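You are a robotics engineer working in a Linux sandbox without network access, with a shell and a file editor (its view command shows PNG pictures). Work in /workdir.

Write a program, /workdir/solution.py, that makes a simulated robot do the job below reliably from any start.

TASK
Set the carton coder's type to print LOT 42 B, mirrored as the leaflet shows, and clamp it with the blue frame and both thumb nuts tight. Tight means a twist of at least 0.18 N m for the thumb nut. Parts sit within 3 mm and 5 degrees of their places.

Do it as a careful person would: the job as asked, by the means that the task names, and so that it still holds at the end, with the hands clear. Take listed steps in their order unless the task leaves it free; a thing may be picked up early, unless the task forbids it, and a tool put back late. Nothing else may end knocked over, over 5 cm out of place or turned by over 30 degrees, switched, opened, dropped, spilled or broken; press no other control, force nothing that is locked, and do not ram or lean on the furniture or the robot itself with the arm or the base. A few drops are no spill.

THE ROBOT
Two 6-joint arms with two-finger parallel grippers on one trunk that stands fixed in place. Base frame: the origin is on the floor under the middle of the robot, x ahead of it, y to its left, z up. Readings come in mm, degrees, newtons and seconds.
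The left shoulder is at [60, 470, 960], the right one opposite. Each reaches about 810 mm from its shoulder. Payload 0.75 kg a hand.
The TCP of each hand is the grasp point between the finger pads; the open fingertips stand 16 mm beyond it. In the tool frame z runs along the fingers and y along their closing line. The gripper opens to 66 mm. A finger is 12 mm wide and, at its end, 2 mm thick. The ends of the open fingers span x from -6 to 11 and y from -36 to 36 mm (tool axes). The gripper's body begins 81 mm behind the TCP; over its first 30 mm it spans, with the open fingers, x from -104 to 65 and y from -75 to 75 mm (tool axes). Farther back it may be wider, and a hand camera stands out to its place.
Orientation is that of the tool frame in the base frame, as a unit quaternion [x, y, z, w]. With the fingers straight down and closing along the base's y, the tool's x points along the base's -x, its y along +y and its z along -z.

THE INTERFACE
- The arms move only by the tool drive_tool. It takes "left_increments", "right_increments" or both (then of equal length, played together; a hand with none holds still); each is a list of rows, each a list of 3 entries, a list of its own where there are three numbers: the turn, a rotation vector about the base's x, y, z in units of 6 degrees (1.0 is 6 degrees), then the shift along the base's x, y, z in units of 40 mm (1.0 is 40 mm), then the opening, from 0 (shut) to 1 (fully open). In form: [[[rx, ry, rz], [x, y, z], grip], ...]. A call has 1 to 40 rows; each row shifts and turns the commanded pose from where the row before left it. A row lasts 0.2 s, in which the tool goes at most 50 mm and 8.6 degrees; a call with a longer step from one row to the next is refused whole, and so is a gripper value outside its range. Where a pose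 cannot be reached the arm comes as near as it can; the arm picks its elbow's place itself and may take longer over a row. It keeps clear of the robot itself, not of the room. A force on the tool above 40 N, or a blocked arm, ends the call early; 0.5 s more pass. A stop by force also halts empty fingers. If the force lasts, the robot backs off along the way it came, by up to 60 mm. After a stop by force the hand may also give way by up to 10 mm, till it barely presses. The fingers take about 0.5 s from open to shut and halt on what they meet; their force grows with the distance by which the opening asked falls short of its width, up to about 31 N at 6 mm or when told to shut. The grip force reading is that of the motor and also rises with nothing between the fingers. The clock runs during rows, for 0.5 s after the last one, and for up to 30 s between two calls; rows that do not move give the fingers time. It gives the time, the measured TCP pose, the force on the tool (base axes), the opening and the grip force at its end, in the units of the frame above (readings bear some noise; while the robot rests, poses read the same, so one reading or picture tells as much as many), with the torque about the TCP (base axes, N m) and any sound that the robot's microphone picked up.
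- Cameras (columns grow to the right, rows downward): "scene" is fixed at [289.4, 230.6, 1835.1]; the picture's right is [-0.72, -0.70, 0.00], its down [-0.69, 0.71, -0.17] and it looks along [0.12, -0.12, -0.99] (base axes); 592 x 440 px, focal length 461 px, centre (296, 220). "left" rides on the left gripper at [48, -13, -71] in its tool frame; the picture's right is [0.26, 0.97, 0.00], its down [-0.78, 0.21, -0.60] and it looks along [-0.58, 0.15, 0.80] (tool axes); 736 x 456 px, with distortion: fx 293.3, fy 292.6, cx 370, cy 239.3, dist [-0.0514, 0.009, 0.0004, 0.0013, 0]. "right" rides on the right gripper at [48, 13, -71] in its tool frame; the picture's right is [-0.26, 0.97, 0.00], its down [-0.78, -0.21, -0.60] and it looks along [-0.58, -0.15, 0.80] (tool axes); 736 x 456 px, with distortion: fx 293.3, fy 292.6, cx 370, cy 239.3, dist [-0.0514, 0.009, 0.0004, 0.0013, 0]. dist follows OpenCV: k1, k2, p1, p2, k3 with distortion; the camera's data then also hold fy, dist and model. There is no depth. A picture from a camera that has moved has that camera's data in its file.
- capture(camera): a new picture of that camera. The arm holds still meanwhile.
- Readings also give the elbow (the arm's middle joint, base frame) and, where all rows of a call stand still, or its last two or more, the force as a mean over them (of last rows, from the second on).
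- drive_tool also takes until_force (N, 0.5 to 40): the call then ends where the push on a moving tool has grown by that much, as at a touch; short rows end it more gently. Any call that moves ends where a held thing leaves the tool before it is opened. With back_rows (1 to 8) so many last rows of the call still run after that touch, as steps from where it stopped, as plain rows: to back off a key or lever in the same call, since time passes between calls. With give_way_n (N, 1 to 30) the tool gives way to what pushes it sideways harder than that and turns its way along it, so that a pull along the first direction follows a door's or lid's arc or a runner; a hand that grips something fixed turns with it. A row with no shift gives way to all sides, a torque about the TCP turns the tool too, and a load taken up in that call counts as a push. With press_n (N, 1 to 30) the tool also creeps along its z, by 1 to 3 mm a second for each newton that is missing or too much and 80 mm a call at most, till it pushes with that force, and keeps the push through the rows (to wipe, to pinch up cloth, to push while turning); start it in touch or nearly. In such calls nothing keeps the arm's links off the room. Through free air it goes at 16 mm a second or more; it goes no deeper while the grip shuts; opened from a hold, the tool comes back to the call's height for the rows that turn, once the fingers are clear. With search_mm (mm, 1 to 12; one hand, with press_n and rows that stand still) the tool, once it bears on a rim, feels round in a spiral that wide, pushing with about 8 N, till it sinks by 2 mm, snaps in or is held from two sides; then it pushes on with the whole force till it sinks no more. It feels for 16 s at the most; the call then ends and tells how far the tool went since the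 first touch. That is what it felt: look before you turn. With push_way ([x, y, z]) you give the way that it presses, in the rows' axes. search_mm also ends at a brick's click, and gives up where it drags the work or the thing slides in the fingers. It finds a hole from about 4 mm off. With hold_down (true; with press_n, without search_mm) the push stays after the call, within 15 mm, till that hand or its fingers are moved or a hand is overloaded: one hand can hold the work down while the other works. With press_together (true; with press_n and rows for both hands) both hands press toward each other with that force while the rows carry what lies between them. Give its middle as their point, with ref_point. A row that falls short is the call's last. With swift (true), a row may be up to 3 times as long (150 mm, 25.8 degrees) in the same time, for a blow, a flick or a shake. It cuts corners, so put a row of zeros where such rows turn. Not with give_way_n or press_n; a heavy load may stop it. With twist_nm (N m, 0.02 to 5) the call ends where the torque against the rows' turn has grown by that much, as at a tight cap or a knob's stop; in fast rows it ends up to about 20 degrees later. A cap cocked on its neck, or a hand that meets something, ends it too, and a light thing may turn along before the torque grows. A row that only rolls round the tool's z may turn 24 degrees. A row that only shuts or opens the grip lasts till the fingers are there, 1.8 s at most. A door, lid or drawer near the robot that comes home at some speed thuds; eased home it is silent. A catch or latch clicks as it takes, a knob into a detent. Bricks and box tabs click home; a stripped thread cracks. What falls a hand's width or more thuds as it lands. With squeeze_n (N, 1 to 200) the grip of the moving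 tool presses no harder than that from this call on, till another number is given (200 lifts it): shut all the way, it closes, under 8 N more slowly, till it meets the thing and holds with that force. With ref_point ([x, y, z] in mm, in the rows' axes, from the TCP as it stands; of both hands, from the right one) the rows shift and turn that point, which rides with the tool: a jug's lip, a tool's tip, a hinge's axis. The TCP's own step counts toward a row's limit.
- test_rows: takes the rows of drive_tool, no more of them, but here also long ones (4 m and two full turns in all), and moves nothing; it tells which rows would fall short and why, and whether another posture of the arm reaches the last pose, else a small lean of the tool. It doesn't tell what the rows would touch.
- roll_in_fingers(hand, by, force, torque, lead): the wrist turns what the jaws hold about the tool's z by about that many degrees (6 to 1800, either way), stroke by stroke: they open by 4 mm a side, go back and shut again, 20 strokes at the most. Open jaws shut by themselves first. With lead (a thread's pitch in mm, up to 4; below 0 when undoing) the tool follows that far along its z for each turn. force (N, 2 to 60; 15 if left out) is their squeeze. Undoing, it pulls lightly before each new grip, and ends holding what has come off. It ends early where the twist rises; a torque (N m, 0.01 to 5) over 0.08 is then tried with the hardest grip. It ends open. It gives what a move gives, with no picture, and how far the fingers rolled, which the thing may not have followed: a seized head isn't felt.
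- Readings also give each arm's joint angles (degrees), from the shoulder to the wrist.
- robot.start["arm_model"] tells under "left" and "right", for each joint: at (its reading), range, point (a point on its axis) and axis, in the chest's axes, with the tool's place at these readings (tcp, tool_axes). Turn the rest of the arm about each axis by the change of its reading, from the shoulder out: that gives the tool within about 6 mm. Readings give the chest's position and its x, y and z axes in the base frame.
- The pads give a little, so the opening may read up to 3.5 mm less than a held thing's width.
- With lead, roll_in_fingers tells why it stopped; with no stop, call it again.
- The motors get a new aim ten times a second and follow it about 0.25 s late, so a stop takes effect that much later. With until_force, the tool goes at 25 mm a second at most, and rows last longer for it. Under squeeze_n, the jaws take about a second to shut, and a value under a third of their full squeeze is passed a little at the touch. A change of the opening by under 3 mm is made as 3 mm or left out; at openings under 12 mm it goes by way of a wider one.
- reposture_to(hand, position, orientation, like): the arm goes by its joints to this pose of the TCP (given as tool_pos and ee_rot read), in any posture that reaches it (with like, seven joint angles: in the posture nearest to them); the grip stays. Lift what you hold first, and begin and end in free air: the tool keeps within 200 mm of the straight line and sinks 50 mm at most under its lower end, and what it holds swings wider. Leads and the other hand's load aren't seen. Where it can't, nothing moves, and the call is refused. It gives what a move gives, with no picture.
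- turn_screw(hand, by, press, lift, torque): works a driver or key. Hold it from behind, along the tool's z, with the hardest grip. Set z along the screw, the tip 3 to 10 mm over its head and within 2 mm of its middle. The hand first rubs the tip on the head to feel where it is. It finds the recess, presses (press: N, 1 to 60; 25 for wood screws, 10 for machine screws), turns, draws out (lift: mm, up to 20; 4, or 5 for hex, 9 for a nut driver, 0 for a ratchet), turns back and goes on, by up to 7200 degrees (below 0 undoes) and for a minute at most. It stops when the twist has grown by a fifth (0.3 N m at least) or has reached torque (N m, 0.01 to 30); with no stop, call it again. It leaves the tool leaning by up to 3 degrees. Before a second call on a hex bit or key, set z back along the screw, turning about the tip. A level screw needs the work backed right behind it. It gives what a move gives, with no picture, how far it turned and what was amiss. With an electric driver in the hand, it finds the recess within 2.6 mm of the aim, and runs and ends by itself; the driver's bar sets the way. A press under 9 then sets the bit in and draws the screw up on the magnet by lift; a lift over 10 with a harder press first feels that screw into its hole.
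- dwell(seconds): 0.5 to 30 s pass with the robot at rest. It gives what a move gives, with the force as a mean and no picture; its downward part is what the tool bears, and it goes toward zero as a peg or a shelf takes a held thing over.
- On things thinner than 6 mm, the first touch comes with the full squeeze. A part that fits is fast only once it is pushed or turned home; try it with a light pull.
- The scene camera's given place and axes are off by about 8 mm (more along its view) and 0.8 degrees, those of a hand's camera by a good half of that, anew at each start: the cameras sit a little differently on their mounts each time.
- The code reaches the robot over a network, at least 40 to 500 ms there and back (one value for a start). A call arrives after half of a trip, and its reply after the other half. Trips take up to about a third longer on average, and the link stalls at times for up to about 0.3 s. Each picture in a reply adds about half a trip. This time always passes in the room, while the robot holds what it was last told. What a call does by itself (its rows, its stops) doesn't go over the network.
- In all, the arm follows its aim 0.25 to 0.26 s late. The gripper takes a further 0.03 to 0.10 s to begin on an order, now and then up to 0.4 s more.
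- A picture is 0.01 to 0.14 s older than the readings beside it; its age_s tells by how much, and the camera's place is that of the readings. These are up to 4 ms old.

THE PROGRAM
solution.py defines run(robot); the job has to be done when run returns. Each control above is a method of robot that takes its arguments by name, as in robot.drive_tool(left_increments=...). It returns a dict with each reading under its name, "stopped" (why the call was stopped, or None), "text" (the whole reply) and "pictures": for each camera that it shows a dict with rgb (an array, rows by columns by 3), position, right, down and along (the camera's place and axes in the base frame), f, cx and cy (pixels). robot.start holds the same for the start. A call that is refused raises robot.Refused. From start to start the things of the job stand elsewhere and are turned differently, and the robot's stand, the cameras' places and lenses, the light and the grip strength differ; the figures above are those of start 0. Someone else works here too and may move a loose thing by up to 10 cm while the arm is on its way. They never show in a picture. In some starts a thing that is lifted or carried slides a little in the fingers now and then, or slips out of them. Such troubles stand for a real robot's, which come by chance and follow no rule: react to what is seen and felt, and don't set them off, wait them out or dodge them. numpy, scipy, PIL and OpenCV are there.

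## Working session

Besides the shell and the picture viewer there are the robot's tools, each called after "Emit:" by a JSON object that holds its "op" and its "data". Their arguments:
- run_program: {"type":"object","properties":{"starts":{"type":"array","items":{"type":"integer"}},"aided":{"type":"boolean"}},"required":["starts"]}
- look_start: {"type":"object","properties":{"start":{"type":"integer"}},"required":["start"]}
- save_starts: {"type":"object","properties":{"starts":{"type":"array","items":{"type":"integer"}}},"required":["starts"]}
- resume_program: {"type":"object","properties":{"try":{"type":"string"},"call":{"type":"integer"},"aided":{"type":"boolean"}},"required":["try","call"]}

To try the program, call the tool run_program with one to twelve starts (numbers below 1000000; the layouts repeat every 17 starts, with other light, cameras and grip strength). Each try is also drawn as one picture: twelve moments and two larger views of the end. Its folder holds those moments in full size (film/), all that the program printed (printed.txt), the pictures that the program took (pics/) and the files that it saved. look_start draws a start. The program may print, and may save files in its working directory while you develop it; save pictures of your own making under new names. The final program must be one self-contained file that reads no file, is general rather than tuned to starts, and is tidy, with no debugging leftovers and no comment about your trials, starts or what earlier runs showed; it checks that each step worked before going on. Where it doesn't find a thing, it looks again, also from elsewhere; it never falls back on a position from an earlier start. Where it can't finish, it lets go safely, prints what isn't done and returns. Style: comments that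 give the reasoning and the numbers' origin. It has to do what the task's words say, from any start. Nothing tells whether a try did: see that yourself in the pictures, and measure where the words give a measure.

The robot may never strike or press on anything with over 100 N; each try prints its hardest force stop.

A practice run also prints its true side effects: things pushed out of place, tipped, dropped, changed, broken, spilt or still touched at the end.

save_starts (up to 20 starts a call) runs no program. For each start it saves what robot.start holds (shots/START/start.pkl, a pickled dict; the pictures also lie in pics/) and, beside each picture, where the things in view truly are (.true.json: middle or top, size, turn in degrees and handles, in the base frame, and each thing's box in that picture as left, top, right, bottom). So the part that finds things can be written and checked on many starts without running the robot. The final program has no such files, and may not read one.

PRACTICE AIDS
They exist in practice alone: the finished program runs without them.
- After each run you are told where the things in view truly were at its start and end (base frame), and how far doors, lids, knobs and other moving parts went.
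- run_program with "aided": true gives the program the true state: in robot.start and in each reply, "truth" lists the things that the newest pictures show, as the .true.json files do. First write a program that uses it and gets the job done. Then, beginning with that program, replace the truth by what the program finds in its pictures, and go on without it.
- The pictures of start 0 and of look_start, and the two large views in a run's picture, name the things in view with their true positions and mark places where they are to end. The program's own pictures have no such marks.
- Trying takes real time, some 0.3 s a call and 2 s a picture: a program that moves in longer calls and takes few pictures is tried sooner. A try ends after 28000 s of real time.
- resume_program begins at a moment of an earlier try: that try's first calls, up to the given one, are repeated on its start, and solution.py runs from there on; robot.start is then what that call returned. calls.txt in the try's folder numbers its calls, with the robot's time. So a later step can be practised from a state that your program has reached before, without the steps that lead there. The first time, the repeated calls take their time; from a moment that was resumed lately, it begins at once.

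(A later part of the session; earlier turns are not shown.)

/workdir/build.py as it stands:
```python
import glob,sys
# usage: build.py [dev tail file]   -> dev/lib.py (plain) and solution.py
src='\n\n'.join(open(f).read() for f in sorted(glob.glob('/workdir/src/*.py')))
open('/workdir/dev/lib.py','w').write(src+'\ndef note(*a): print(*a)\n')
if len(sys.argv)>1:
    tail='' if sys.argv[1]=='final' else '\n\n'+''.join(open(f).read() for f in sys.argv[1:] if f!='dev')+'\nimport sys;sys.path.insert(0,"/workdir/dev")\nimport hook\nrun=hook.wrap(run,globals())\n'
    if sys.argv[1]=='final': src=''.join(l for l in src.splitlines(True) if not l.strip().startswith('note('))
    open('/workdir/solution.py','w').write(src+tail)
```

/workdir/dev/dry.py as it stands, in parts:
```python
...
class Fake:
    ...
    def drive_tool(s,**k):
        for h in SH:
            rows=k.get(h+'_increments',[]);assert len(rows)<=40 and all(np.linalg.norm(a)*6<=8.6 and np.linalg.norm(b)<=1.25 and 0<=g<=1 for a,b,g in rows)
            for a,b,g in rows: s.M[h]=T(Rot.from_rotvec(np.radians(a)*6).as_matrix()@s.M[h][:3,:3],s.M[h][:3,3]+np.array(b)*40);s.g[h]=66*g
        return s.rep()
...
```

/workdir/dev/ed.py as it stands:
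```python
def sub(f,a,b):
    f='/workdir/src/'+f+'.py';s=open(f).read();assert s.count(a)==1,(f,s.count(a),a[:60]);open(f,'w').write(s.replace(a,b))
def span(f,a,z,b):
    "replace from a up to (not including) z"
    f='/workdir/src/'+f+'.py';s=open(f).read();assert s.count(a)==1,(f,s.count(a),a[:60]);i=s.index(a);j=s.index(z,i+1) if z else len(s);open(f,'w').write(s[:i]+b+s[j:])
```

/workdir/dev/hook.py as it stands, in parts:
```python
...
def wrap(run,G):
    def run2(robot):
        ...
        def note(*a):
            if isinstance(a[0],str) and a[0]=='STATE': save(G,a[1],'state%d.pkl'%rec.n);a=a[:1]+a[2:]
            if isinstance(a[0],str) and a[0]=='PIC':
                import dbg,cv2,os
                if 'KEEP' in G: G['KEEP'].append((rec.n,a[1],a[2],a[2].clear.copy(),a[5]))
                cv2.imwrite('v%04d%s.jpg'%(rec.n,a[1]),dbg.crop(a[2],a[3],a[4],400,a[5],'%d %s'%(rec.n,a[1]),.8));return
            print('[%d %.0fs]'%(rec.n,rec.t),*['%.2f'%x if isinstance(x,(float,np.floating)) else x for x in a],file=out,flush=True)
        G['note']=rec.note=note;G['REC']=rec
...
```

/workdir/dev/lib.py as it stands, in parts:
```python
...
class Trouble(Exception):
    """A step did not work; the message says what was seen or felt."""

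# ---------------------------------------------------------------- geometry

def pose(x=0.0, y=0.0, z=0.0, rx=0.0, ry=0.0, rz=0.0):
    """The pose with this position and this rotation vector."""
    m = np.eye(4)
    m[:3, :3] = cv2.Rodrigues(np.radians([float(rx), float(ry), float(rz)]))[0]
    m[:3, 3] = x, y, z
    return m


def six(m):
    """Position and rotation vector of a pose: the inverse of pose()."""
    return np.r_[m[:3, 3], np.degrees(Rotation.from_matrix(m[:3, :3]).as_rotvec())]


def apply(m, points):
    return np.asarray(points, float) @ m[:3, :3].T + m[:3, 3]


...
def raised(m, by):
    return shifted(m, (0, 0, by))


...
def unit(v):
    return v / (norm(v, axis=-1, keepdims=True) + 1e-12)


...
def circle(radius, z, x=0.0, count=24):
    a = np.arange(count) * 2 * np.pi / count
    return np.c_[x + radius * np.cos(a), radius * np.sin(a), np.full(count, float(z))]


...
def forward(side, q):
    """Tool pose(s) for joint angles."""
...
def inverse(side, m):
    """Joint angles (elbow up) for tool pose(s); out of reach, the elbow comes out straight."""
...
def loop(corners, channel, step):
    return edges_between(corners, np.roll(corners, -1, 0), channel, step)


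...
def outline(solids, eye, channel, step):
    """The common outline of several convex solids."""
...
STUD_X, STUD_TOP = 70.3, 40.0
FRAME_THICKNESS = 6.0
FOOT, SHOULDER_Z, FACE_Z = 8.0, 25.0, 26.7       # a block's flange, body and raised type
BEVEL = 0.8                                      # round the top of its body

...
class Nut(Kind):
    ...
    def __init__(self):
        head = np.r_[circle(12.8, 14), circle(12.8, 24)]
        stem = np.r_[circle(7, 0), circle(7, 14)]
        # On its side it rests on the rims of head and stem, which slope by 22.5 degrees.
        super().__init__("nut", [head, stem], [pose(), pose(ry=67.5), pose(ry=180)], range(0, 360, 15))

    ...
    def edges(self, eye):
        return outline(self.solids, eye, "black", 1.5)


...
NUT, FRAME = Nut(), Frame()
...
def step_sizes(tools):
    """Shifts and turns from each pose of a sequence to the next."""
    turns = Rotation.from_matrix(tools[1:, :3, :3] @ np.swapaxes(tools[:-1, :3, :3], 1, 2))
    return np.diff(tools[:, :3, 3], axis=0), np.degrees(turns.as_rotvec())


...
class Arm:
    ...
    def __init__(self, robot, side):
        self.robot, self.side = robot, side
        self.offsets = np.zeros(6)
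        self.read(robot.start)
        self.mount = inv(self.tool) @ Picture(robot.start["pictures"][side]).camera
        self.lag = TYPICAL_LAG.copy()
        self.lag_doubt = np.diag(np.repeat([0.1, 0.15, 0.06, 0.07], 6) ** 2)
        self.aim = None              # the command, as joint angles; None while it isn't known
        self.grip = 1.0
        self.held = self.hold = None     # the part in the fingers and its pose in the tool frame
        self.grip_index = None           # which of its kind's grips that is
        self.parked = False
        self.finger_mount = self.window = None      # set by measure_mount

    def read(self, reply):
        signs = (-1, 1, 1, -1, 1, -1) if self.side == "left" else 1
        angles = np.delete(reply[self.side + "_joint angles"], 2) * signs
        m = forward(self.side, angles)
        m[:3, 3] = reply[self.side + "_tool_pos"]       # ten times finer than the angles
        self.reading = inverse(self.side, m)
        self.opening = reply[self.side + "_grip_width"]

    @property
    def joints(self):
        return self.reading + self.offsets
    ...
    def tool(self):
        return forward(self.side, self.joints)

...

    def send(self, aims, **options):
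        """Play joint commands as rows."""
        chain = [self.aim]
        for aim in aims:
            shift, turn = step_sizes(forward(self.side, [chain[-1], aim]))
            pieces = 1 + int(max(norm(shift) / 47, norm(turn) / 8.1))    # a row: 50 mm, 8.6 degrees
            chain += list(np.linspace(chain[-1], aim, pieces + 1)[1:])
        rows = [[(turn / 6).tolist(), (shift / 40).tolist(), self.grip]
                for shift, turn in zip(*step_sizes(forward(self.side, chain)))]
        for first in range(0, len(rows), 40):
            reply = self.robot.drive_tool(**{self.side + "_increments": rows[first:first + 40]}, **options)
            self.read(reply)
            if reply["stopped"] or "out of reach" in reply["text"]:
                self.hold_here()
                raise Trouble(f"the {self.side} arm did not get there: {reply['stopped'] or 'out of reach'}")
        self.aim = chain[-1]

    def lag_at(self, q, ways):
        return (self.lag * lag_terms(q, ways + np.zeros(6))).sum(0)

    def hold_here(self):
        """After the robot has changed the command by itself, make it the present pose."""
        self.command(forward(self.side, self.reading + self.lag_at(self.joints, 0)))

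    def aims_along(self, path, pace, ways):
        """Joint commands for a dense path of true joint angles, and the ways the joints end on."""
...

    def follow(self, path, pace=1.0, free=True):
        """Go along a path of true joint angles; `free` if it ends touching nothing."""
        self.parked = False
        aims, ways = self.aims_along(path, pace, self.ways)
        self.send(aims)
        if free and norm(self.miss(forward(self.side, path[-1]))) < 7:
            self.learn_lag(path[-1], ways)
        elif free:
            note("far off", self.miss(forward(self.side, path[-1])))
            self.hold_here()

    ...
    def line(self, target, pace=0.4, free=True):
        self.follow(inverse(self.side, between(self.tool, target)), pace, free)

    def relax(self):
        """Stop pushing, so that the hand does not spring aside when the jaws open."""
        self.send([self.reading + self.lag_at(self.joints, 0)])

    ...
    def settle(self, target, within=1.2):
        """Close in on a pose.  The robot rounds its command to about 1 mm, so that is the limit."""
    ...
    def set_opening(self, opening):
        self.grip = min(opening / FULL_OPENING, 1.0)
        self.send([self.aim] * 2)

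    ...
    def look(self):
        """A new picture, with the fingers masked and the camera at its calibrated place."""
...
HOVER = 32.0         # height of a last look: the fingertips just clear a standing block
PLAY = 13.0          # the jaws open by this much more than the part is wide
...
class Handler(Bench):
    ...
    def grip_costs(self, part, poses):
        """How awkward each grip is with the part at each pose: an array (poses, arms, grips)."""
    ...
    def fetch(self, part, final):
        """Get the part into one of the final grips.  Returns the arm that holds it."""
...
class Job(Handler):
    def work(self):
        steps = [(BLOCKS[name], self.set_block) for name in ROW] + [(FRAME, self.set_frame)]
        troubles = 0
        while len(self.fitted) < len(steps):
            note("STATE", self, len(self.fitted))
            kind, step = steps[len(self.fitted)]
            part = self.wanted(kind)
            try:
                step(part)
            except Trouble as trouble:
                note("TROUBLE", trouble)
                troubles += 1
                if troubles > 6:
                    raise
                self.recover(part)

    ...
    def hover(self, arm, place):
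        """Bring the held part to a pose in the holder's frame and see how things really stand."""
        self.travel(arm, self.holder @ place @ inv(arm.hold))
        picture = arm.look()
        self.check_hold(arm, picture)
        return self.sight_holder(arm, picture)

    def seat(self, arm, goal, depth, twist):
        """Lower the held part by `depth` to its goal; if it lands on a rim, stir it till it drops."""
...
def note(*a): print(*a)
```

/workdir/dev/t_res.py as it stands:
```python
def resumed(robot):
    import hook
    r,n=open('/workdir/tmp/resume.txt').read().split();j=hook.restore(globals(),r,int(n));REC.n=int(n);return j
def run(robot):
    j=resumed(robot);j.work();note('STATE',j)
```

Emit:
{"op": "run_program", "data": {"starts": [3,0], "aided": true}}

```text
start 3: the program ran to its end; ended at 529 s after 259 calls; force stops 0; side effects: none; picture: runs/021_start3/film.png
truly, at the start (base frame, mm): letter b type block middle [458.0, 53.0, 764.0], turned 38.0 degrees; figure two type block middle [547.0, 26.0, 764.0], turned -71.0 degrees; figure four type block middle [563.0, 80.0, 764.0], turned -143.0 degrees; word lot type block middle [434.0, 210.0, 764.0], turned 150.0 degrees; clamp frame middle [318.0, -279.0, 765.0], turned -91.0 degrees; thumb nut middle [465.0, 105.0, 762.0], turned 141.0 degrees; thumb nut middle [406.0, -188.0, 762.0], turned -30.0 degrees; leaflet middle [487.0, -500.0, 883.0], turned -143.0 degrees; rear open box tuck flap middle [684.0, -295.0, 922.0], turned to 62.0 degrees (shut 10.0, open 80.0); rear open box lid middle [703.0, -295.0, 866.0], turned to 115.0 degrees (shut 0.0, open 115.0); frame rest middle [318.0, -279.0, 756.0], turned -91.0 degrees; type holder middle [482.0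, -179.0, 772.0], turned -98.0 degrees; figure seven type block middle [358.0, -92.0, 772.0], turned -98.0 degrees; rear open box left dust flap middle [777.0, -371.0, 828.0], turned to 112.0 degrees (shut 0.0, open 150.0); rear open box right dust flap middle [776.0, -218.0, 828.0], turned to 112.0 degrees (shut 0.0, open 150.0); empty sweet box middle [780.0, -295.0, 783.0], turned 90.0 degrees
truly, at the end (base frame, mm): letter b type block middle [492.0, -102.0, 778.0], turned -98.0 degrees; figure two type block middle [490.0, -118.0, 778.0], turned -97.0 degrees; figure four type block middle [488.0, -133.0, 778.0], turned -98.0 degrees; word lot type block middle [484.0, -159.0, 778.0], turned -98.0 degrees; clamp frame middle [488.0, -135.0, 775.0], turned 82.0 degrees; thumb nut middle [465.0, 105.0, 762.0], turned 141.0 degrees; thumb nut middle [406.0, -188.0, 762.0], turned -30.0 degrees; type holder middle [482.0, -179.0, 772.0], turned -98.0 degrees; figure seven type block middle [358.0, -92.0, 772.0], turned -98.0 degrees; figure one type block middle [370.0, -2.0, 772.0], turned -98.0 degrees; type board middle [372.0, 13.0, 754.0], turned -98.0 degrees; marker pen middle [631.0, 51.0, 759.0], turned 0.0 degrees; frame rest middle [318.0, -279.0, 756.0], turned -91.0 degrees; packing slip middle [723.0, -45.0, 751.0], turned 87.0 degrees; letter a type block middle [386.0, 112.0, 772.0], turned -98.0 degrees; rear open box lid middle [703.0, -295.0, 866.0], turned to 115.0 degrees (shut 0.0, open 115.0)
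truly, parts that move: rear open box tuck flap turns from 10 (shut) to 80 (open) degrees: 62 at the start, 62 to 62 on the way, 62 at the end; rear open box lid turns from 0 (shut) to 115 (open) degrees: 115 at the start, 115 to 115 on the way, 115 at the end; rear open box left dust flap turns from 0 (shut) to 150 (open) degrees: 112 at the start, 112 to 112 on the way, 112 at the end; rear open box right dust flap turns from 0 (shut) to 150 (open) degrees: 112 at the start, 112 to 112 on the way, 112 at the end

start 0: the program ran to its end; ended at 419 s after 210 calls; force stops 0; side effects: none; picture: runs/021_start0/film.png
truly, at the start (base frame, mm): letter b type block middle [330.0, -87.0, 764.0], turned -45.0 degrees; figure two type block middle [431.0, 362.0, 764.0], turned 47.0 degrees; figure four type block middle [455.0, -36.0, 764.0], turned 132.0 degrees; word lot type block middle [528.0, 248.0, 764.0], turned -160.0 degrees; clamp frame middle [395.0, -209.0, 765.0], turned -85.0 degrees; thumb nut middle [454.0, 243.0, 762.0], turned 73.0 degrees; thumb nut middle [526.0, 341.0, 762.0], turned -128.0 degrees; figure one type block middle [392.0, 124.0, 772.0], turned -91.0 degrees; letter a type block middle [395.0, 239.0, 772.0], turned -91.0 degrees; type board middle [392.0, 139.0, 754.0], turned -91.0 degrees; figure seven type block middle [390.0, 33.0, 772.0], turned -91.0 degrees; frame rest middle [395.0, -209.0, 756.0], turned -85.0 degrees; type holder middle [523.0, -39.0, 772.0], turned -91.0 degrees; leaflet middle [564.0, -358.0, 883.0], turned -136.0 degrees; marker pen middle [645.0, 205.0, 759.0], turned 7.0 degrees; marker cap middle [638.0, 257.0, 758.0], turned 7.0 degrees
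truly, at the end (base frame, mm): letter b type block middle [526.0, 38.0, 778.0], turned -91.0 degrees; figure two type block middle [525.0, 22.0, 778.0], turned -91.0 degrees; figure four type block middle [525.0, 7.0, 778.0], turned -91.0 degrees; word lot type block middle [525.0, -19.0, 778.0], turned -91.0 degrees; clamp frame middle [525.0, 6.0, 775.0], turned 89.0 degrees; thumb nut middle [454.0, 243.0, 762.0], turned 73.0 degrees; thumb nut middle [526.0, 341.0, 762.0], turned -128.0 degrees; type holder middle [524.0, -39.0, 772.0], turned -91.0 degrees; figure seven type block middle [390.0, 33.0, 772.0], turned -91.0 degrees; figure one type block middle [392.0, 124.0, 772.0], turned -91.0 degrees; type board middle [392.0, 139.0, 754.0], turned -91.0 degrees; marker pen middle [645.0, 205.0, 759.0], turned 7.0 degrees; frame rest middle [395.0, -209.0, 756.0], turned -86.0 degrees; packing slip middle [747.0, 121.0, 751.0], turned 94.0 degrees; rear open box tuck flap middle [736.0, -132.0, 922.0], turned to 62.0 degrees (shut 10.0, open 80.0); rear open box lid middle [756.0, -130.0, 865.0], turned to 115.0 degrees (shut 0.0, open 115.0)
truly, parts that move: rear open box tuck flap turns from 10 (shut) to 80 (open) degrees: 62 at the start, 62 to 62 on the way, 62 at the end; rear open box lid turns from 0 (shut) to 115 (open) degrees: 115 at the start, 115 to 115 on the way, 115 at the end; rear open box right dust flap turns from 0 (shut) to 150 (open) degrees: 112 at the start, 112 to 112 on the way, 112 at the end
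```

```bash
cd /workdir && ./o _start3 'at grip|shut|sight|STATE|measure' 48; ./o _start0 'spot|at grip|shut|sight|STATE|measure' 70
```

```text
== /workdir/runs/021_start3
[125 275s] hold 4 0.99 74 [1.21 0. -2.57 -0.11 -1.81 -0.05] 15.00
[127 283s] hold 4 0.99 75 [-0.03 0.01 0.15 -0.06 -0.19 -0.1 ] 15.00
[128 286s] put down [-0.26 0.73 1.35]
[131 289s] plan 4 right 0 0.00 0.00 0.00 0.00
[134 300s] TROUBLE the 4 is not where it was
[147 316s] spot [316. 70. 750.] ('4', 0.81, [317.22, 75.59, 761.69]), 0)
[151 323s] spot [362. -94. 750.] ('7', 0.68, [359.86, -91.94, 770.57]), 1)
[153 328s] spot [391. 120. 750.] ('A', 0.64, [387.59, 111.69, 770.22]), 3)
[153 328s] spot [377. 1. 750.] ('1', 0.31, [372.94, 0.24, 777.42]), 5)
[153 328s] plan 4 right 2 -15.00 1.23 0.15 0.00
[163 354s] hold 4 0.86 74 [-0.64 0.05 0.04 0.09 -0.9 -0.21] 17.00
[165 358s] hold 4 0.85 73 [0.41 0.1 -0.38 -0.16 1.35 0.1 ] 17.00
[167 361s] seat [-0.43 -0.39 11.28 0.11 -0.02 -0.08] 17.00
[168 363s] seat [-0.56 -0.3 0.3 0.31 0.17 0.26] 17.00
[168 363s] seat [-0.56 -0.3 0.3 0.31 0.17 0.26] 17.00
[169 365s] seat [-1.02 0.43 0.09 0.29 0.09 0.11] 17.00
[170 366s] pushed [0.24 -0.43 0.11 0.37 0.49 0.21]
[175 373s] plan 2 left 2 -30.00 0.28 2.30 0.00
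[183 390s] hold 2 0.79 72 [-0.7 -0.07 0.1 0.1 -0.94 0.17] 17.00
[185 393s] hold 2 0.64 62 [1.97 0.01 2.43 -0.67 -1.62 -0.04] 17.00
[186 396s] put down [-0.51 -1.73 1.14]
[189 400s] plan 2 right 0 0.00 0.00 0.00 0.00
[197 417s] hold 2 0.82 69 [0.41 0.23 -0.91 0.06 -0.65 0.05] 17.00
[199 421s] hold 2 0.89 75 [-0.09 -0.02 0.16 0.1 0.08 0.26] 17.00
[201 425s] seat [0.69 -1.22 9.85 -0.24 -0.28 0.17] 17.00
[202 427s] seat [0.16 -0.47 1.14 -0.24 -0.42 0.22] 17.00
[202 427s] seat [0.16 -0.47 1.14 -0.24 -0.42 0.22] 17.00
[203 428s] seat [-1.02 0.47 1.23 -0.11 -0.13 0.09] 17.00
[204 430s] pushed [0.22 -0.65 1.14 0.22 0.24 0.21]
[209 436s] plan B left 0 0.00 0.02 2.00 0.00
[217 453s] hold B 0.97 91 [0.42 -0.04 -1.27 -0.4 -0.19 0.05] 17.10
[219 456s] hold B 0.99 92 [-0.35 0.1 0.6 -0.1 0.35 -0.19] 17.10
[220 458s] put down [-0.44 -0.72 0.5 ]
[223 462s] plan B right 0 0.00 0.00 0.00 0.00
[231 482s] hold B 0.96 89 [-0.06 0.15 -0.44 0.49 0.04 0.15] 17.10
[233 486s] hold B 0.99 92 [0.03 -0.02 -0.11 0.41 -0.28 0.23] 17.10
[235 489s] seat [-1.49 -0.25 10.96 0.13 -0.18 0.17] 17.10
[236 491s] seat [-1.5 -0.18 1.36 0.2 0.04 0.25] 17.10
[236 491s] seat [-1.5 -0.18 1.36 0.2 0.04 0.25] 17.10
[237 493s] seat [-1.82 0.15 0.26 0.33 0.19 0.24] 17.10
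[238 495s] pushed [0.15 -0.02 0.46 0.19 0.31 0.09]
[243 500s] plan frame right 0 0.00 0.00 0.00 0.00
[250 513s] hold frame 1.00 108 [-0.04 0.09 -0.11 0.41 -0.05 0.1 ] 35.00
[252 520s] hold frame 1.00 108 [-0.01 0.01 -0.07 0.4 0.14 0.02] 35.00
[253 521s] seat [1.5 -1.65 19.94 -0.38 -0.55 0.08] 35.00
[254 523s] seat [0.44 -1.27 9.04 -0.65 -0.56 0.01] 35.00
[254 523s] seat [0.44 -1.27 9.04 -0.65 -0.56 0.01] 35.00
[255 525s] seat [-0.4 -0.14 -0.95 -0.3 -0.2 0.09] 35.00
== /workdir/runs/021_start0
[76 164s] plan LOT left 1 22.50 0.15 2.61 0.28
[83 174s] hold LOT 0.96 152 [-0.14 0.37 -0.78 -0.11 0.2 -0.14] 35.50
[85 178s] hold LOT 0.96 153 [-0.05 0.02 0.01 -0.01 0.09 -0.03] 35.50
[86 180s] put down [2.99 -0.59 -0.52]
[89 184s] plan LOT right 2 22.50 0.17 0.28 0.28
[97 202s] hold LOT 0.81 125 [0.44 0.14 -0.85 0.3 0.03 0.25] 17.40
[100 212s] hold LOT 0.95 146 [-0.45 -0.1 0.65 -0.07 -0.54 -0.04] 17.40
[102 215s] seat [-1.19 1.07 14.66 0.19 0.31 0.04] 17.40
[103 218s] seat [-0.29 -0.25 0.81 0.15 0.15 0.06] 17.40
[103 218s] seat [-0.29 -0.25 0.81 0.15 0.15 0.06] 17.40
[104 219s] seat [-2.49 0.45 -0.58 0.06 0.36 0.3 ] 17.40
[105 221s] pushed [0.67 0.74 -0.24 0.13 0.29 0.15]
[108 225s] far off [2.42 3. 7.44]
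[111 227s] plan 4 right 0 0.00 0.00 2.84 0.54
[120 242s] hold 4 0.96 79 [0.34 0.26 -0.76 0.17 -0.49 0.12] 17.00
[122 248s] hold 4 0.90 75 [-0.39 -0.09 0.68 0.12 0.33 0.13] 17.00
[123 250s] put down [0.63 0.58 -1.03]
[126 254s] plan 4 right 2 30.00 0.30 0.54 0.54
[133 267s] hold 4 0.97 60 [-1.28 -0.43 2.57 -0.15 -0.02 0.14] 17.00
[135 270s] hold 4 0.80 51 [-0.49 -0.22 0.87 0.06 -0.58 -0.04] 17.00
[137 274s] seat [-2.25 0.23 14.69 0.43 0.61 0.27] 17.00
[138 276s] seat [-1.9 1.48 3.01 0.38 0.42 -0.04] 17.00
[138 276s] seat [-1.9 1.48 3.01 0.38 0.42 -0.04] 17.00
[139 278s] seat [-2.12 -0.5 -4.83 0.04 0.25 0.01] 17.00
[140 280s] pushed [0.46 -0.46 -4.65 0.41 0.49 0.11]
[145 285s] plan 2 left 0 30.00 0.30 0.52 0.52
[154 303s] hold 2 0.69 47 [-1.82 0.47 1.97 0.09 -0.74 -0.38] 17.00
[156 312s] hold 2 0.84 57 [-1.17 0.44 2.03 -0.21 0.11 -0.57] 17.00
[158 315s] seat [-1.18 -2.7 6.93 -0.59 0.47 -0.2 ] 17.00
[159 317s] seat [-2.27 -1.12 -4.3 -0.83 0.4 0.04] 17.00
[159 317s] seat [-2.27 -1.12 -4.3 -0.83 0.4 0.04] 17.00
[160 318s] seat [0.78 -0.26 -3.93 -0.21 0.1 -0.16] 17.00
[161 320s] pushed [-2.57 0.21 -4.99 -1.02 0.54 0. ]
[166 326s] plan B left 0 22.50 0.17 0.55 0.43
[177 349s] hold B 0.87 77 [-1.41 0.48 2.71 -0.03 -1.69 0.3 ] 17.00
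[180 360s] hold B 0.75 73 [1.69 -0.26 -2.62 -0.04 3.74 0.28] 17.00
[182 363s] seat [-1.94 0.21 12.67 0.16 0.06 0.05] 17.00
[183 365s] seat [0.16 0.86 5.71 0.26 -0.18 0.04] 17.00
[185 375s] seat [-1.21 -0.15 -0.15 0.04 0.04 0.26] 17.00
[185 375s] seat [-1.21 -0.15 -0.15 0.04 0.04 0.26] 17.00
[186 377s] seat [0.61 0.38 -0.18 -0.37 0.07 -0.23] 17.00
[187 378s] pushed [2.39 -1.33 -0.44 -0.34 0.43 -0.46]
[190 383s] far off [-0.54 -4.98 6.57]
[193 385s] plan frame right 1 30.00 0.30 0.33 0.33
[201 402s] hold frame 1.00 146 [0.5 0.17 0.01 0.68 -0.01 0.39] 35.10
[203 409s] hold frame 1.00 146 [-0.08 0.06 -0.11 0.39 -0.08 0.23] 35.10
[204 411s] seat [-0.28 0.58 21.32 -0.19 0.18 0.42] 35.10
[205 413s] seat [-0.42 0.66 9.85 -0.23 0.13 -0.02] 35.10
[205 413s] seat [-0.42 0.66 9.85 -0.23 0.13 -0.02] 35.10
[206 415s] seat [-1.04 0.86 -0.68 -0.14 0.31 0.05] 35.10
```

```bash
cd /workdir && ls runs/021_start3/state* runs/021_start0/state* | xargs -n1 basename | tr '\n' ' '; echo 021_start3 259 > tmp/resume.txt; cat > dev/t_nut.py <<'EOF'
def tru(j,tag,arm,goal):
    r=REC.last;T=[(t['name'][:10],apply(inv(j.holder),t['centre']).round(1).tolist(),t.get('yaw'),t.get('tilt')) for t in r.get('truth',[]) if ('nut' in t['name'] and t['centre'][2]>j.table+20) or 'holder' in t['name']]
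    note(tag,six(inv(goal)@arm.tool@j.h0),arm.opening,r.get(arm.side+'_wrist_torque'),arm.reading[5].round(1),T)
def run(robot):
    j=resumed(robot)
    part=min([p for p in j.parts if p.kind is NUT],key=lambda p:norm(p.middle-j.holder[:3,3]))
    goals=np.array([pose(STUD_X,0,STUD_TOP,rz=y) for y in range(0,360,15)])
    costs=j.grip_costs(part,j.holder@goals)
    costs=np.max([np.roll(costs,k,0) for k in range(8)],0)
    arm=j.fetch(part,costs.min(0))
    goal=goals[costs[:,j.workers.index(arm),arm.grip_index].argmin()]
    holder=j.hover(arm,raised(goal,10));j.h0=arm.hold;j.goal=goal=holder@goal
    note('STATE',j)
    arm.settle(raised(goal,4)@inv(arm.hold));tru(j,'above',arm,goal)
    arm.line(raised(goal,-7)@inv(arm.hold),.1,free=False);tru(j,'down',arm,goal)
    p=arm.look();note('PIC','x',p,goal[:3,3],40,[(NUT.edges,arm.tool@arm.hold)])
    for k in range(1,5):
        arm.follow(inverse(arm.side,np.array([goal@pose(0,0,-7,rz=-a) for a in np.linspace(k*25-25,k*25,10)])@inv(arm.hold)),.6,free=False);tru(j,'turn',arm,goal)
    p=arm.look();note('PIC','x',p,goal[:3,3],40,[(NUT.edges,arm.tool@arm.hold)])
    note('STATE',j)
    arm.relax();arm.set_opening(40);tru(j,'open',arm,goal)
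    p=arm.look();note('PIC','x',p,goal[:3,3],40,[(NUT.edges,arm.tool@arm.hold)])
EOF
python3 build.py dev/t_res.py dev/t_nut.py
```

```text
state111.pkl state133.pkl state145.pkl state154.pkl state166.pkl state177.pkl state193.pkl state201.pkl state210.pkl state76.pkl state97.pkl state102.pkl state115.pkl state153.pkl state163.pkl state175.pkl state197.pkl state209.pkl state231.pkl state243.pkl state250.pkl state259.pkl state78.pkl 
```

Emit:
{"op": "resume_program", "data": {"try": "021_start3", "call": 259, "aided": true}}

```text
start 3: the program ran to its end; ended at 562 s after 20 calls; force stops 0; side effects: none; picture: runs/022_start3/film.png
truly, at the start (base frame, mm): letter b type block middle [458.0, 53.0, 764.0], turned 38.0 degrees; figure two type block middle [547.0, 26.0, 764.0], turned -71.0 degrees; figure four type block middle [563.0, 80.0, 764.0], turned -143.0 degrees; word lot type block middle [434.0, 210.0, 764.0], turned 150.0 degrees; clamp frame middle [318.0, -279.0, 765.0], turned -91.0 degrees; thumb nut middle [465.0, 105.0, 762.0], turned 141.0 degrees; thumb nut middle [406.0, -188.0, 762.0], turned -30.0 degrees; leaflet middle [487.0, -500.0, 883.0], turned -143.0 degrees; rear open box tuck flap middle [684.0, -295.0, 922.0], turned to 62.0 degrees (shut 10.0, open 80.0); rear open box lid middle [703.0, -295.0, 866.0], turned to 115.0 degrees (shut 0.0, open 115.0); frame rest middle [318.0, -279.0, 756.0], turned -91.0 degrees; type holder middle [482.0, -179.0, 772.0], turned -98.0 degrees; figure seven type block middle [358.0, -92.0, 772.0], turned -98.0 degrees; rear open box left dust flap middle [777.0, -371.0, 828.0], turned to 112.0 degrees (shut 0.0, open 150.0); rear open box right dust flap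 middle [776.0, -218.0, 828.0], turned to 112.0 degrees (shut 0.0, open 150.0); empty sweet box middle [780.0, -295.0, 783.0], turned 90.0 degrees
truly, at the end (base frame, mm): letter b type block middle [493.0, -102.0, 778.0], turned -98.0 degrees; figure two type block middle [490.0, -118.0, 778.0], turned -98.0 degrees; figure four type block middle [488.0, -133.0, 778.0], turned -98.0 degrees; word lot type block middle [484.0, -159.0, 778.0], turned -98.0 degrees; clamp frame middle [488.0, -135.0, 775.0], turned 82.0 degrees; thumb nut middle [465.0, 105.0, 762.0], turned 141.0 degrees; thumb nut middle [479.0, -204.0, 796.0], turned 134.0 degrees; type holder middle [482.0, -179.0, 772.0], turned -98.0 degrees; figure seven type block middle [358.0, -92.0, 772.0], turned -98.0 degrees; frame rest middle [318.0, -279.0, 756.0], turned -91.0 degrees; figure one type block middle [370.0, -2.0, 772.0], turned -98.0 degrees; rear open box lid middle [703.0, -295.0, 866.0], turned to 115.0 degrees (shut 0.0, open 115.0); rear open box tuck flap middle [684.0, -295.0, 922.0], turned to 62.0 degrees (shut 10.0, open 80.0); type board middle [372.0, 13.0, 754.0], turned -98.0 degrees; leaflet middle [487.0, -500.0, 883.0], turned -143.0 degrees; marker pen middle [631.0, 51.0, 759.0], turned 0.0 degrees
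truly, parts that move: rear open box tuck flap turns from 10 (shut) to 80 (open) degrees: 62 at the start, 62 to 62 on the way, 62 at the end; rear open box lid turns from 0 (shut) to 115 (open) degrees: 115 at the start, 115 to 115 on the way, 115 at the end; rear open box left dust flap turns from 0 (shut) to 150 (open) degrees: 112 at the start, 112 to 112 on the way, 112 at the end; rear open box right dust flap turns from 0 (shut) to 150 (open) degrees: 112 at the start, 112 to 112 on the way, 112 at the end
```

```bash
cd /workdir && ls runs | tail -2; ./o '_start3*'; ./v '_start3*' . 4 360
```

```text
021_start3
022_start3
== /workdir/runs/022_start3
[259 529s] plan nut right 0 0.00 0.00 0.00 0.00
[261 534s] measure nut 0.82 49 0.55 [0.32 0.19 -0.11 0.3 0.03 0.46]
[263 538s] at grip [-1.06 0.6 -0.34]
[264 539s] shut [-1.38 0.71 -0.44] 25.00 25.60
[266 541s] hold nut 0.77 30 [-1.16 -0.16 0.84 0.01 0.83 -0.02] 25.00
[268 546s] hold nut 0.59 23 [0.3 0.19 -0.11 0.01 0.54 -0. ] 25.00
[268 546s] sight 0.91 77 [-0.28 -0.32 0.17 0.25 0.22 0.02]
[268 546s] STATE
[269 547s] above [0.67 0.65 4.03 -0.03 -0.21 -0.3 ] 25.00 [-0.08, 0.08, -0.04] -50.60 [('thumb nut', [71.9, -1.6, 58.4], -127.0, 2), ('type holde', [45.7, -2.1, 22.4], -9
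[270 549s] down [-0.08 0.28 -4.57 -0.08 -0.15 -0.26] 25.00 [-0.06, 0.12, -0.08] -50.60 [('thumb nut', [70.9, -1.7, 49.4], -127.0, 2), ('type holde', [45.7, -2.1, 22.4], -
[272 552s] turn [-0.46 0.4 -7.97 -0.19 -0.02 -24.92] 24.80 [0.11, 0.37, 0.08] -25.80 [('thumb nut', [70.9, -1.7, 46.4], -152.0, 0), ('type holde', [45.7, -2.1, 22.4], -98
[273 555s] turn [-0.46 0.23 -7.88 -0.21 0.02 -49.63] 24.80 [0.09, 0.04, 0.11] -0.80 [('thumb nut', [70.9, -1.7, 46.4], -176.0, 0), ('type holde', [45.7, -2.1, 22.4], -98.
[274 557s] turn [-0.34 0.53 -7.79 -0.18 0.1 -74.78] 24.80 [-0.04, -0.2, 0.12] 24.80 [('thumb nut', [70.9, -1.7, 46.4], 159.0, 0), ('type holde', [45.7, -2.1, 22.4], -98.0
[275 560s] turn [0.05 0.5 -7.8 -0.26 0.12 -99.63] 24.80 [-0.15, -0.15, 0.1] 49.90 [('thumb nut', [70.9, -1.7, 46.4], 134.0, 0), ('type holde', [45.7, -2.1, 22.4], -98.0, 
[276 560s] STATE
[278 562s] open [-0.43 0.24 -7.79 -0.46 0.24 -99.73] 39.80 [-0.04, -0.04, 0.02] 49.90 [('thumb nut', [70.9, -1.7, 46.4], 134.0, 0), ('type holde', [45.7, -2.1, 22.4], -98
7
```

View /workdir/tmp/a.png

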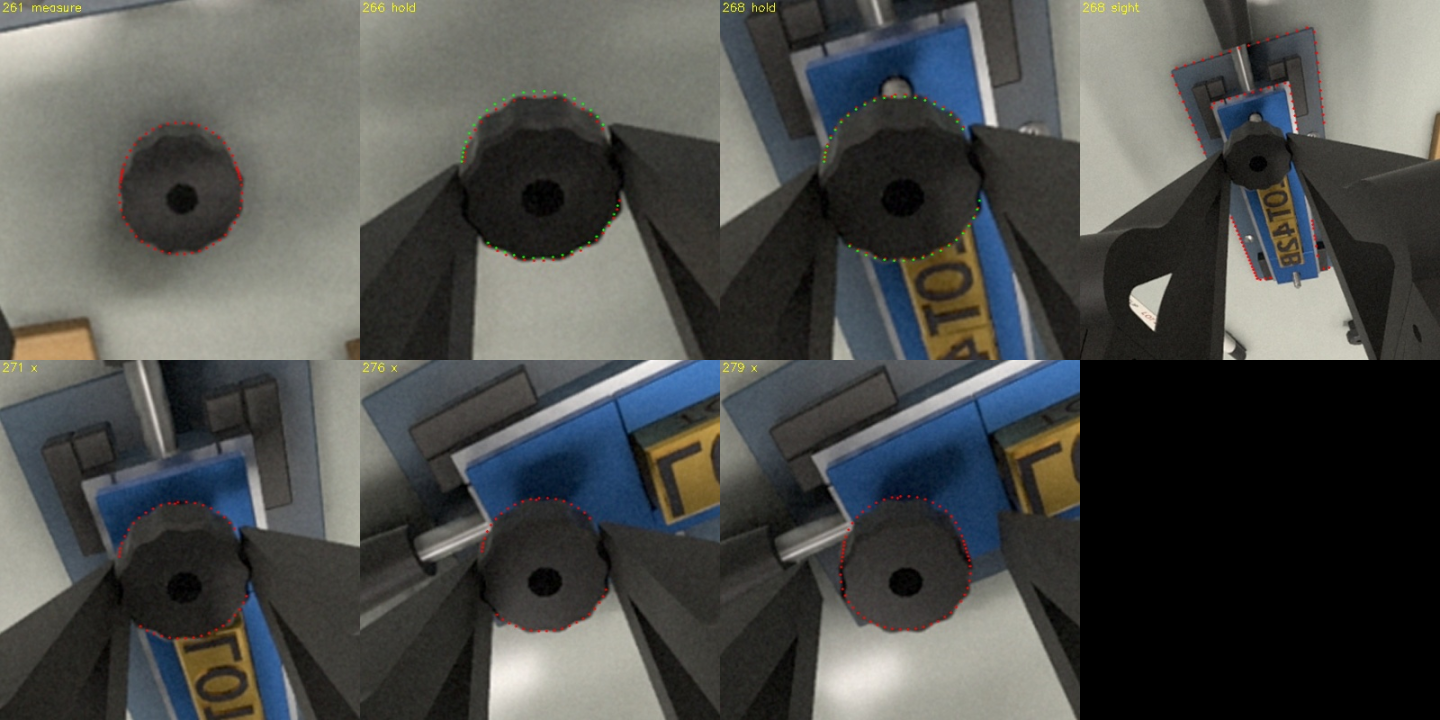

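```bash
cd /workdir && tail -2 runs/022_start3/calls.txt; echo 022_start3 276 > tmp/resume.txt; python3 - <<'EOF'
s=open('/workdir/dev/t_nut.py').read()
s=s[:s.index('def run')].replace(" or 'holder' in t['name']","").replace("t['name'][:10],","")
open('/workdir/dev/t_tru.py','w').write(s)
EOF
cat > dev/t_nut2.py <<'EOF'
def run(robot):
    j=resumed(robot);arm=[a for a in j.workers if a.held][0];goal=j.goal
    def turn(a,b,z0,z1,pace=1): arm.follow(inverse(arm.side,np.array([goal@pose(0,0,z,rz=-x) for x,z in np.linspace((a,z0),(b,z1),30)])@inv(arm.hold)),pace,free=False)
    z=-7.8;a=100
    for k in range(16):
        arm.set_opening(40);turn(a,-60,z,z);arm.set_opening(0)
        for a in (0,60,120):
            turn(a-60,a,z-3,z-3)
            lag=six(inv(goal@pose(rz=-a))@arm.tool@arm.hold)[5]
            if a==120 or lag>1: tru(j,'turn %d %d'%(k,a),arm,goal)
            if lag>1: break
        if lag>1: break
        z-=.5
        note('STATE',j)
    for i in range(5):
        turn(a,a+10,z-3,z-3,.5);a+=10;tru(j,'more %d'%a,arm,goal)
    arm.relax();arm.set_opening(40);tru(j,'open',arm,goal)
    arm.line(raised(arm.tool,40))
EOF
python3 build.py dev/t_res.py dev/t_tru.py dev/t_nut2.py
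```

```text
278 561.8 s drive_tool
279 561.9 s capture
```

Emit:
{"op": "resume_program", "data": {"try": "022_start3", "call": 276, "aided": true}}

```text
start 3: the program ran to its end; ended at 801 s after 83 calls; force stops 0; side effects: none; picture: runs/023_start3/film.png
truly, at the start (base frame, mm): letter b type block middle [458.0, 53.0, 764.0], turned 38.0 degrees; figure two type block middle [547.0, 26.0, 764.0], turned -71.0 degrees; figure four type block middle [563.0, 80.0, 764.0], turned -143.0 degrees; word lot type block middle [434.0, 210.0, 764.0], turned 150.0 degrees; clamp frame middle [318.0, -279.0, 765.0], turned -91.0 degrees; thumb nut middle [465.0, 105.0, 762.0], turned 141.0 degrees; thumb nut middle [406.0, -188.0, 762.0], turned -30.0 degrees; leaflet middle [487.0, -500.0, 883.0], turned -143.0 degrees; rear open box tuck flap middle [684.0, -295.0, 922.0], turned to 62.0 degrees (shut 10.0, open 80.0); rear open box lid middle [703.0, -295.0, 866.0], turned to 115.0 degrees (shut 0.0, open 115.0); frame rest middle [318.0, -279.0, 756.0], turned -91.0 degrees; type holder middle [482.0, -179.0, 772.0], turned -98.0 degrees; figure seven type block middle [358.0, -92.0, 772.0], turned -98.0 degrees; rear open box left dust flap middle [777.0, -371.0, 828.0], turned to 112.0 degrees (shut 0.0, open 150.0); rear open box right dust flap middle [776.0, -218.0, 828.0], turned to 112.0 degrees (shut 0.0, open 150.0); empty sweet box middle [780.0, -295.0, 783.0], turned 90.0 degrees
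truly, at the end (base frame, mm): letter b type block middle [491.0, -101.0, 780.0], turned -98.0 degrees; figure two type block middle [488.0, -117.0, 780.0], turned -98.0 degrees; figure four type block middle [487.0, -133.0, 780.0], turned -98.0 degrees; word lot type block middle [483.0, -158.0, 780.0], turned -98.0 degrees; clamp frame middle [487.0, -134.0, 778.0], turned 83.0 degrees; thumb nut middle [465.0, 105.0, 762.0], turned 141.0 degrees; thumb nut middle [476.0, -203.0, 792.0], turned 160.0 degrees; type holder middle [481.0, -179.0, 774.0], turned -98.0 degrees; figure seven type block middle [358.0, -92.0, 772.0], turned -98.0 degrees; frame rest middle [318.0, -279.0, 756.0], turned -91.0 degrees; figure one type block middle [370.0, -2.0, 772.0], turned -98.0 degrees; type board middle [372.0, 13.0, 754.0], turned -98.0 degrees; rear open box lid middle [703.0, -295.0, 866.0], turned to 115.0 degrees (shut 0.0, open 115.0); rear open box tuck flap middle [684.0, -295.0, 922.0], turned to 62.0 degrees (shut 10.0, open 80.0); marker pen middle [631.0, 51.0, 759.0], turned 0.0 degrees; packing slip middle [723.0, -45.0, 751.0], turned 87.0 degrees
truly, parts that move: rear open box tuck flap turns from 10 (shut) to 80 (open) degrees: 62 at the start, 62 to 62 on the way, 62 at the end; rear open box lid turns from 0 (shut) to 115 (open) degrees: 115 at the start, 115 to 115 on the way, 115 at the end; rear open box left dust flap turns from 0 (shut) to 150 (open) degrees: 112 at the start, 112 to 112 on the way, 112 at the end; rear open box right dust flap turns from 0 (shut) to 150 (open) degrees: 112 at the start, 112 to 112 on the way, 112 at the end
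```

```bash
cd /workdir && ./o '_start3' STATE
```

```text
== /workdir/runs/023_start3
[282 578s] turn 0 120 [-0.74 0.28 -8.62 -0.16 0. -119.44] 24.50 [0.04, -0.17, 0.13] 70.10 [([69.9, -1.9, 45.4], -29.0, 0)]
[288 596s] turn 1 120 [-1.24 0.1 -9.11 -0.31 0.23 -119.98] 24.30 [-0.04, 0.07, 0.07] 70.60 [([69.9, -1.9, 45.4], 153.0, 0)]
[294 614s] turn 2 120 [-0.52 0.57 -9.22 -0.19 0.13 -119.83] 24.30 [-0.19, 0.02, 0.14] 70.40 [([69.9, -1.9, 44.4], -25.0, 0)]
[300 633s] turn 3 120 [-0.62 0.62 -9.31 -0.33 0.35 -119.78] 24.30 [-0.28, 0.04, 0.09] 70.30 [([69.9, -1.9, 44.4], 156.0, 0)]
[306 651s] turn 4 120 [-1.38 0.17 -10.11 -0.27 -0.01 -119.68] 24.30 [-0.06, -0.18, 0.12] 70.30 [([69.9, -1.9, 43.4], -23.0, 0)]
[312 669s] turn 5 120 [-0.05 0.28 -9.6 -0.39 0.09 -119.83] 24.30 [-0.09, -0.11, 0.15] 70.20 [([70.9, -1.7, 43.4], 157.0, 0)]
[318 687s] turn 6 120 [-0.2 0.18 -10.79 -0.52 0.19 -119.87] 24.30 [-0.25, 0.11, 0.17] 70.20 [([69.9, -1.9, 42.4], -22.0, 0)]
[324 705s] turn 7 120 [-0.25 0.22 -10.9 -0.32 0.23 -120.07] 24.30 [0.1, 0.0, 0.11] 70.60 [([70.9, -1.7, 42.4], 158.0, 0)]
[330 723s] turn 8 120 [-0.33 0.73 -11.11 -0.26 0.49 -120.02] 24.30 [-0.14, 0.03, 0.09] 70.60 [([69.9, -1.9, 41.4], -22.0, 0)]
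[336 741s] turn 9 120 [-0.07 0.35 -11.6 -0.26 0.49 -119.91] 24.30 [-0.22, 0.22, 0.13] 70.50 [([70.9, -1.7, 41.4], 158.0, 0)]
[342 759s] turn 10 120 [0.52 1.31 -12.41 -0.25 0.38 -120.42] 24.30 [0.28, -0.22, 0.11] 70.90 [([70.9, -1.7, 40.4], -23.0, 0)]
[348 778s] turn 11 120 [0.24 0.96 -12.52 -0.07 0.63 -119.31] 24.30 [-0.19, 0.19, 0.41] 70.00 [([70.9, -1.7, 40.4], 163.0, 0)]
[352 790s] turn 12 0 [-9.45 -0.99 -11.59 1.12 0.92 1.23] 23.50 [-0.06, -0.1, 0.46] -51.30 [([71.0, -2.7, 41.4], 160.0, 2)]
[353 792s] more 10 [-11.67 0.48 -11.11 1.33 1.45 -9.22] 21.60 [0.1, -0.22, 0.33] -40.80 [([71.2, -3.7, 41.4], 160.0, 3)]
[354 793s] more 20 [-13.18 1.96 -9.73 1.41 2. -19.36] 19.40 [0.27, -0.4, 0.24] -30.60 [([70.3, -4.8, 42.4], 160.0, 5)]
[355 795s] more 30 [-13.82 3.91 -8.85 1.4 2.13 -29.15] 17.10 [0.03, 0.21, 0.35] -20.60 [([70.3, -4.8, 42.4], 160.0, 6)]
[356 797s] more 40 [-13.48 7.15 -8.67 1.28 2.85 -39.64] 13.10 [-0.03, 0.2, 0.15] -10.40 [([70.3, -4.8, 42.4], 160.0, 6)]
[357 799s] more 50 [-12.14 10.36 -7.98 1.04 3.19 -50.42] 8.50 [0.24, -0.22, 0.05] 0.10 [([70.3, -4.8, 42.4], 160.0, 7)]
[358 801s] REPLY drive_tool stopped in row 1 (right hand): the held thing left the tool; the commanded pose is now the measured one ['stopped in row 1 (right hand): the h
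[359 801s] CRASH Trouble('the right arm did not get there: stopped in row 1 (right hand): the held thing left the tool; the commanded pose is now the measured one') 
 [('run', 1561), ('relax', 743), ('send', 688)]
```

```bash
cd /workdir && cat > tmp/e5.py <<'EOF'
import sys;sys.path.insert(0,'dev')
from ed import *
span('d_arm','''    def send(self, aims''','''    def lag_at''','''    def drive(self, rows, **options):
        reply = self.robot.drive_tool(**{self.side + "_increments": rows}, **options)
        self.read(reply)
        if reply["stopped"] or "out of reach" in reply["text"]:
            self.aim = None
            raise Halted(f"the {self.side} arm halted: {reply['stopped'] or 'out of reach'}")

    def send(self, aims, **options):
        """Play joint commands as rows."""
        chain = [self.aim]
        for aim in aims:
            shift, turn = step_sizes(forward(self.side, [chain[-1], aim]))
            pieces = 1 + int(max(norm(shift) / 47, norm(turn) / 8.1))    # a row: 50 mm, 8.6 degrees
            chain += list(np.linspace(chain[-1], aim, pieces + 1)[1:])
        rows = [[(turn / 6).tolist(), (shift / 40).tolist(), self.grip]
                for shift, turn in zip(*step_sizes(forward(self.side, chain)))]
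        for first in range(0, len(rows), 40):
            self.drive(rows[first:first + 40], **options)
        self.aim = chain[-1]

''')
sub('d_arm','''    def follow(self, path, pace=1.0, free=True):''','''    def follow(self, path, pace=1.0, free=True, **options):''')
sub('d_arm','''        aims, ways = self.aims_along(path, pace, self.ways)
        self.send(aims)''','''        if self.aim is None:
            self.hold_here()
        aims, ways = self.aims_along(path, pace, self.ways)
        self.send(aims, **options)''')
sub('d_arm','''            self.hold_here()

    def learn''','''            self.aim = None

    def learn''')
sub('d_arm','''        self.send([self.reading + self.lag_at(self.joints, 0)])''','''        if self.aim is not None:
            self.send([self.reading + self.lag_at(self.joints, 0)])''')
sub('d_arm','''        self.send([self.aim] * 2)''','''        self.drive([[[0, 0, 0], [0, 0, 0], self.grip]] * 2)''')
sub('d_arm','''_grip_width"]
''','''_grip_width"]
        # About the tool's own axis, only the last joint's friction is in the torque.
        self.twist = -np.dot(reply[self.side + "_wrist_torque"], m[:3, 2])
''')
sub('a_geo','''

# ---------------------------------------------------------------- geometry''','''

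class Halted(Trouble):
    """The robot ended a move early."""


# ---------------------------------------------------------------- geometry''')
sub('c_parts','circle(12.8, 14), circle(12.8, 24)]','circle(12.55, 14), circle(12.55, 24)]      # midway up the knurls')
sub('c_parts','''        return outline(self.solids, eye, "black", 1.5)''','''        bore = [loop(circle(3.1, 24, count=12), "black", 1.5)] if unit(eye - (0, 0, 24))[2] > 0.4 else []
        return outline(self.solids, eye, "black", 1.5) + bore''')
sub('c_parts','''FRAME_THICKNESS = 6.0
''','''FRAME_THICKNESS = 6.0
THREAD_START, THREAD_END = 34.4, 28.4            # a nut's foot before and after its six turns
''')
sub('g_job','[(FRAME, self.set_frame)]','[(FRAME, self.set_frame)] + 2 * [(NUT, self.set_nut)]')
sub('g_job','''

def run(robot)''','''
    def set_nut(self, part):
        x = STUD_X if len(self.fitted) == 5 else -STUD_X
        yaws = np.arange(0, -360, -15)
        costs = self.grip_costs(part, np.array([self.holder @ pose(x, 0, THREAD_END, rz=yaw) for yaw in yaws]))
        spans = np.array([3, 4, 6, 8, 12])
        strokes = np.array([np.max([np.roll(costs, -k, 0) for k in range(span + 1)], 0) + 4 / span for span in spans])
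        arm = self.fetch(part, strokes.min((0, 1)))
        note("STATE", self, "nut")
        mine = strokes[:, :, self.workers.index(arm), arm.grip_index]
        span, first = np.unravel_index(mine.argmin(), mine.shape)
        note("stroke", spans[span] * 15, mine.min())
        place = pose(x, 0, THREAD_START, rz=yaws[first])
        for _ in range(4):
            holder = self.hover(arm, raised(place, 16))
            if self.seat(arm, holder @ place, STUD_TOP - THREAD_START, 0):
                break
        else:
            raise Trouble("the nut does not go onto its stud")
        self.screw_down(arm, holder @ place, 15 * spans[span])
        self.parts.remove(part)
        self.fitted.append(part)
        part.pose = self.holder @ pose(x, 0, THREAD_END)

    def screw_down(self, arm, top, stroke):
        def turn(start, end, press, pace, **options):
            sunk = min(turned / 360, THREAD_START - THREAD_END)
            poses = np.array([top @ pose(z=-sunk - press, rz=-a) for a in np.linspace(start, end, 25)])
            arm.follow(np.vstack([arm.joints, inverse(arm.side, poses @ grip)]), pace, not press, **options)
            note("TRU", self, arm, top @ pose(z=-sunk, rz=-end), inv(grip), turned, end, arm.twist)

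        turned, grip = 0, inv(arm.hold)
        while turned < 3600:
            halted = False
            try:
                turn(0, stroke, 4, 1 if turned + stroke < 1900 else 0.5, twist_nm=0.15)
            except Halted:
                halted = True
                note("TRU", self, arm, top, inv(grip), turned, "halt", arm.twist)
            turned += -six(inv(top) @ arm.tool @ inv(grip))[5] % 360 if halted else stroke
            arm.held, grip = None, NUT.grips[arm.grip_index]
            arm.set_opening(26 + PLAY)
            turn(-six(inv(top @ pose(rz=-stroke / 2)) @ arm.tool @ inv(grip))[5] + stroke / 2, 0, 0, 1)
            arm.set_opening(0)
            if halted:
                for a in (0, 4, 8):
                    turn(a, a + 4, 4, 0.2)
                break
        arm.relax()
        arm.set_opening(26 + PLAY)
        arm.line(raised(arm.tool, HOVER), 0.3)


def run(robot)''')
s=open('/workdir/dev/hook.py').read()
s=s.replace("            print('[%d","""            if isinstance(a[0],str) and a[0]=='TRU':
                j,arm,goal,hold=a[1:5];inv=np.linalg.inv
                a=(*a[5:],G['six'](inv(goal)@arm.tool@hold).round(1),arm.opening,[(G['apply'](inv(j.holder),t['centre']).round().tolist(),t.get('yaw'),t.get('tilt')) for t in rec.last.get('truth',[]) if 'nut' in t['name'] and np.linalg.norm(t['centre']-goal[:3,3])<50])
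            print('[%d""")
open('/workdir/dev/hook.py','w').write(s)
EOF
python3 tmp/e5.py; echo 021_start0 210 > tmp/resume.txt; python3 build.py dev/t_res.py
```

```text
(no output)
```

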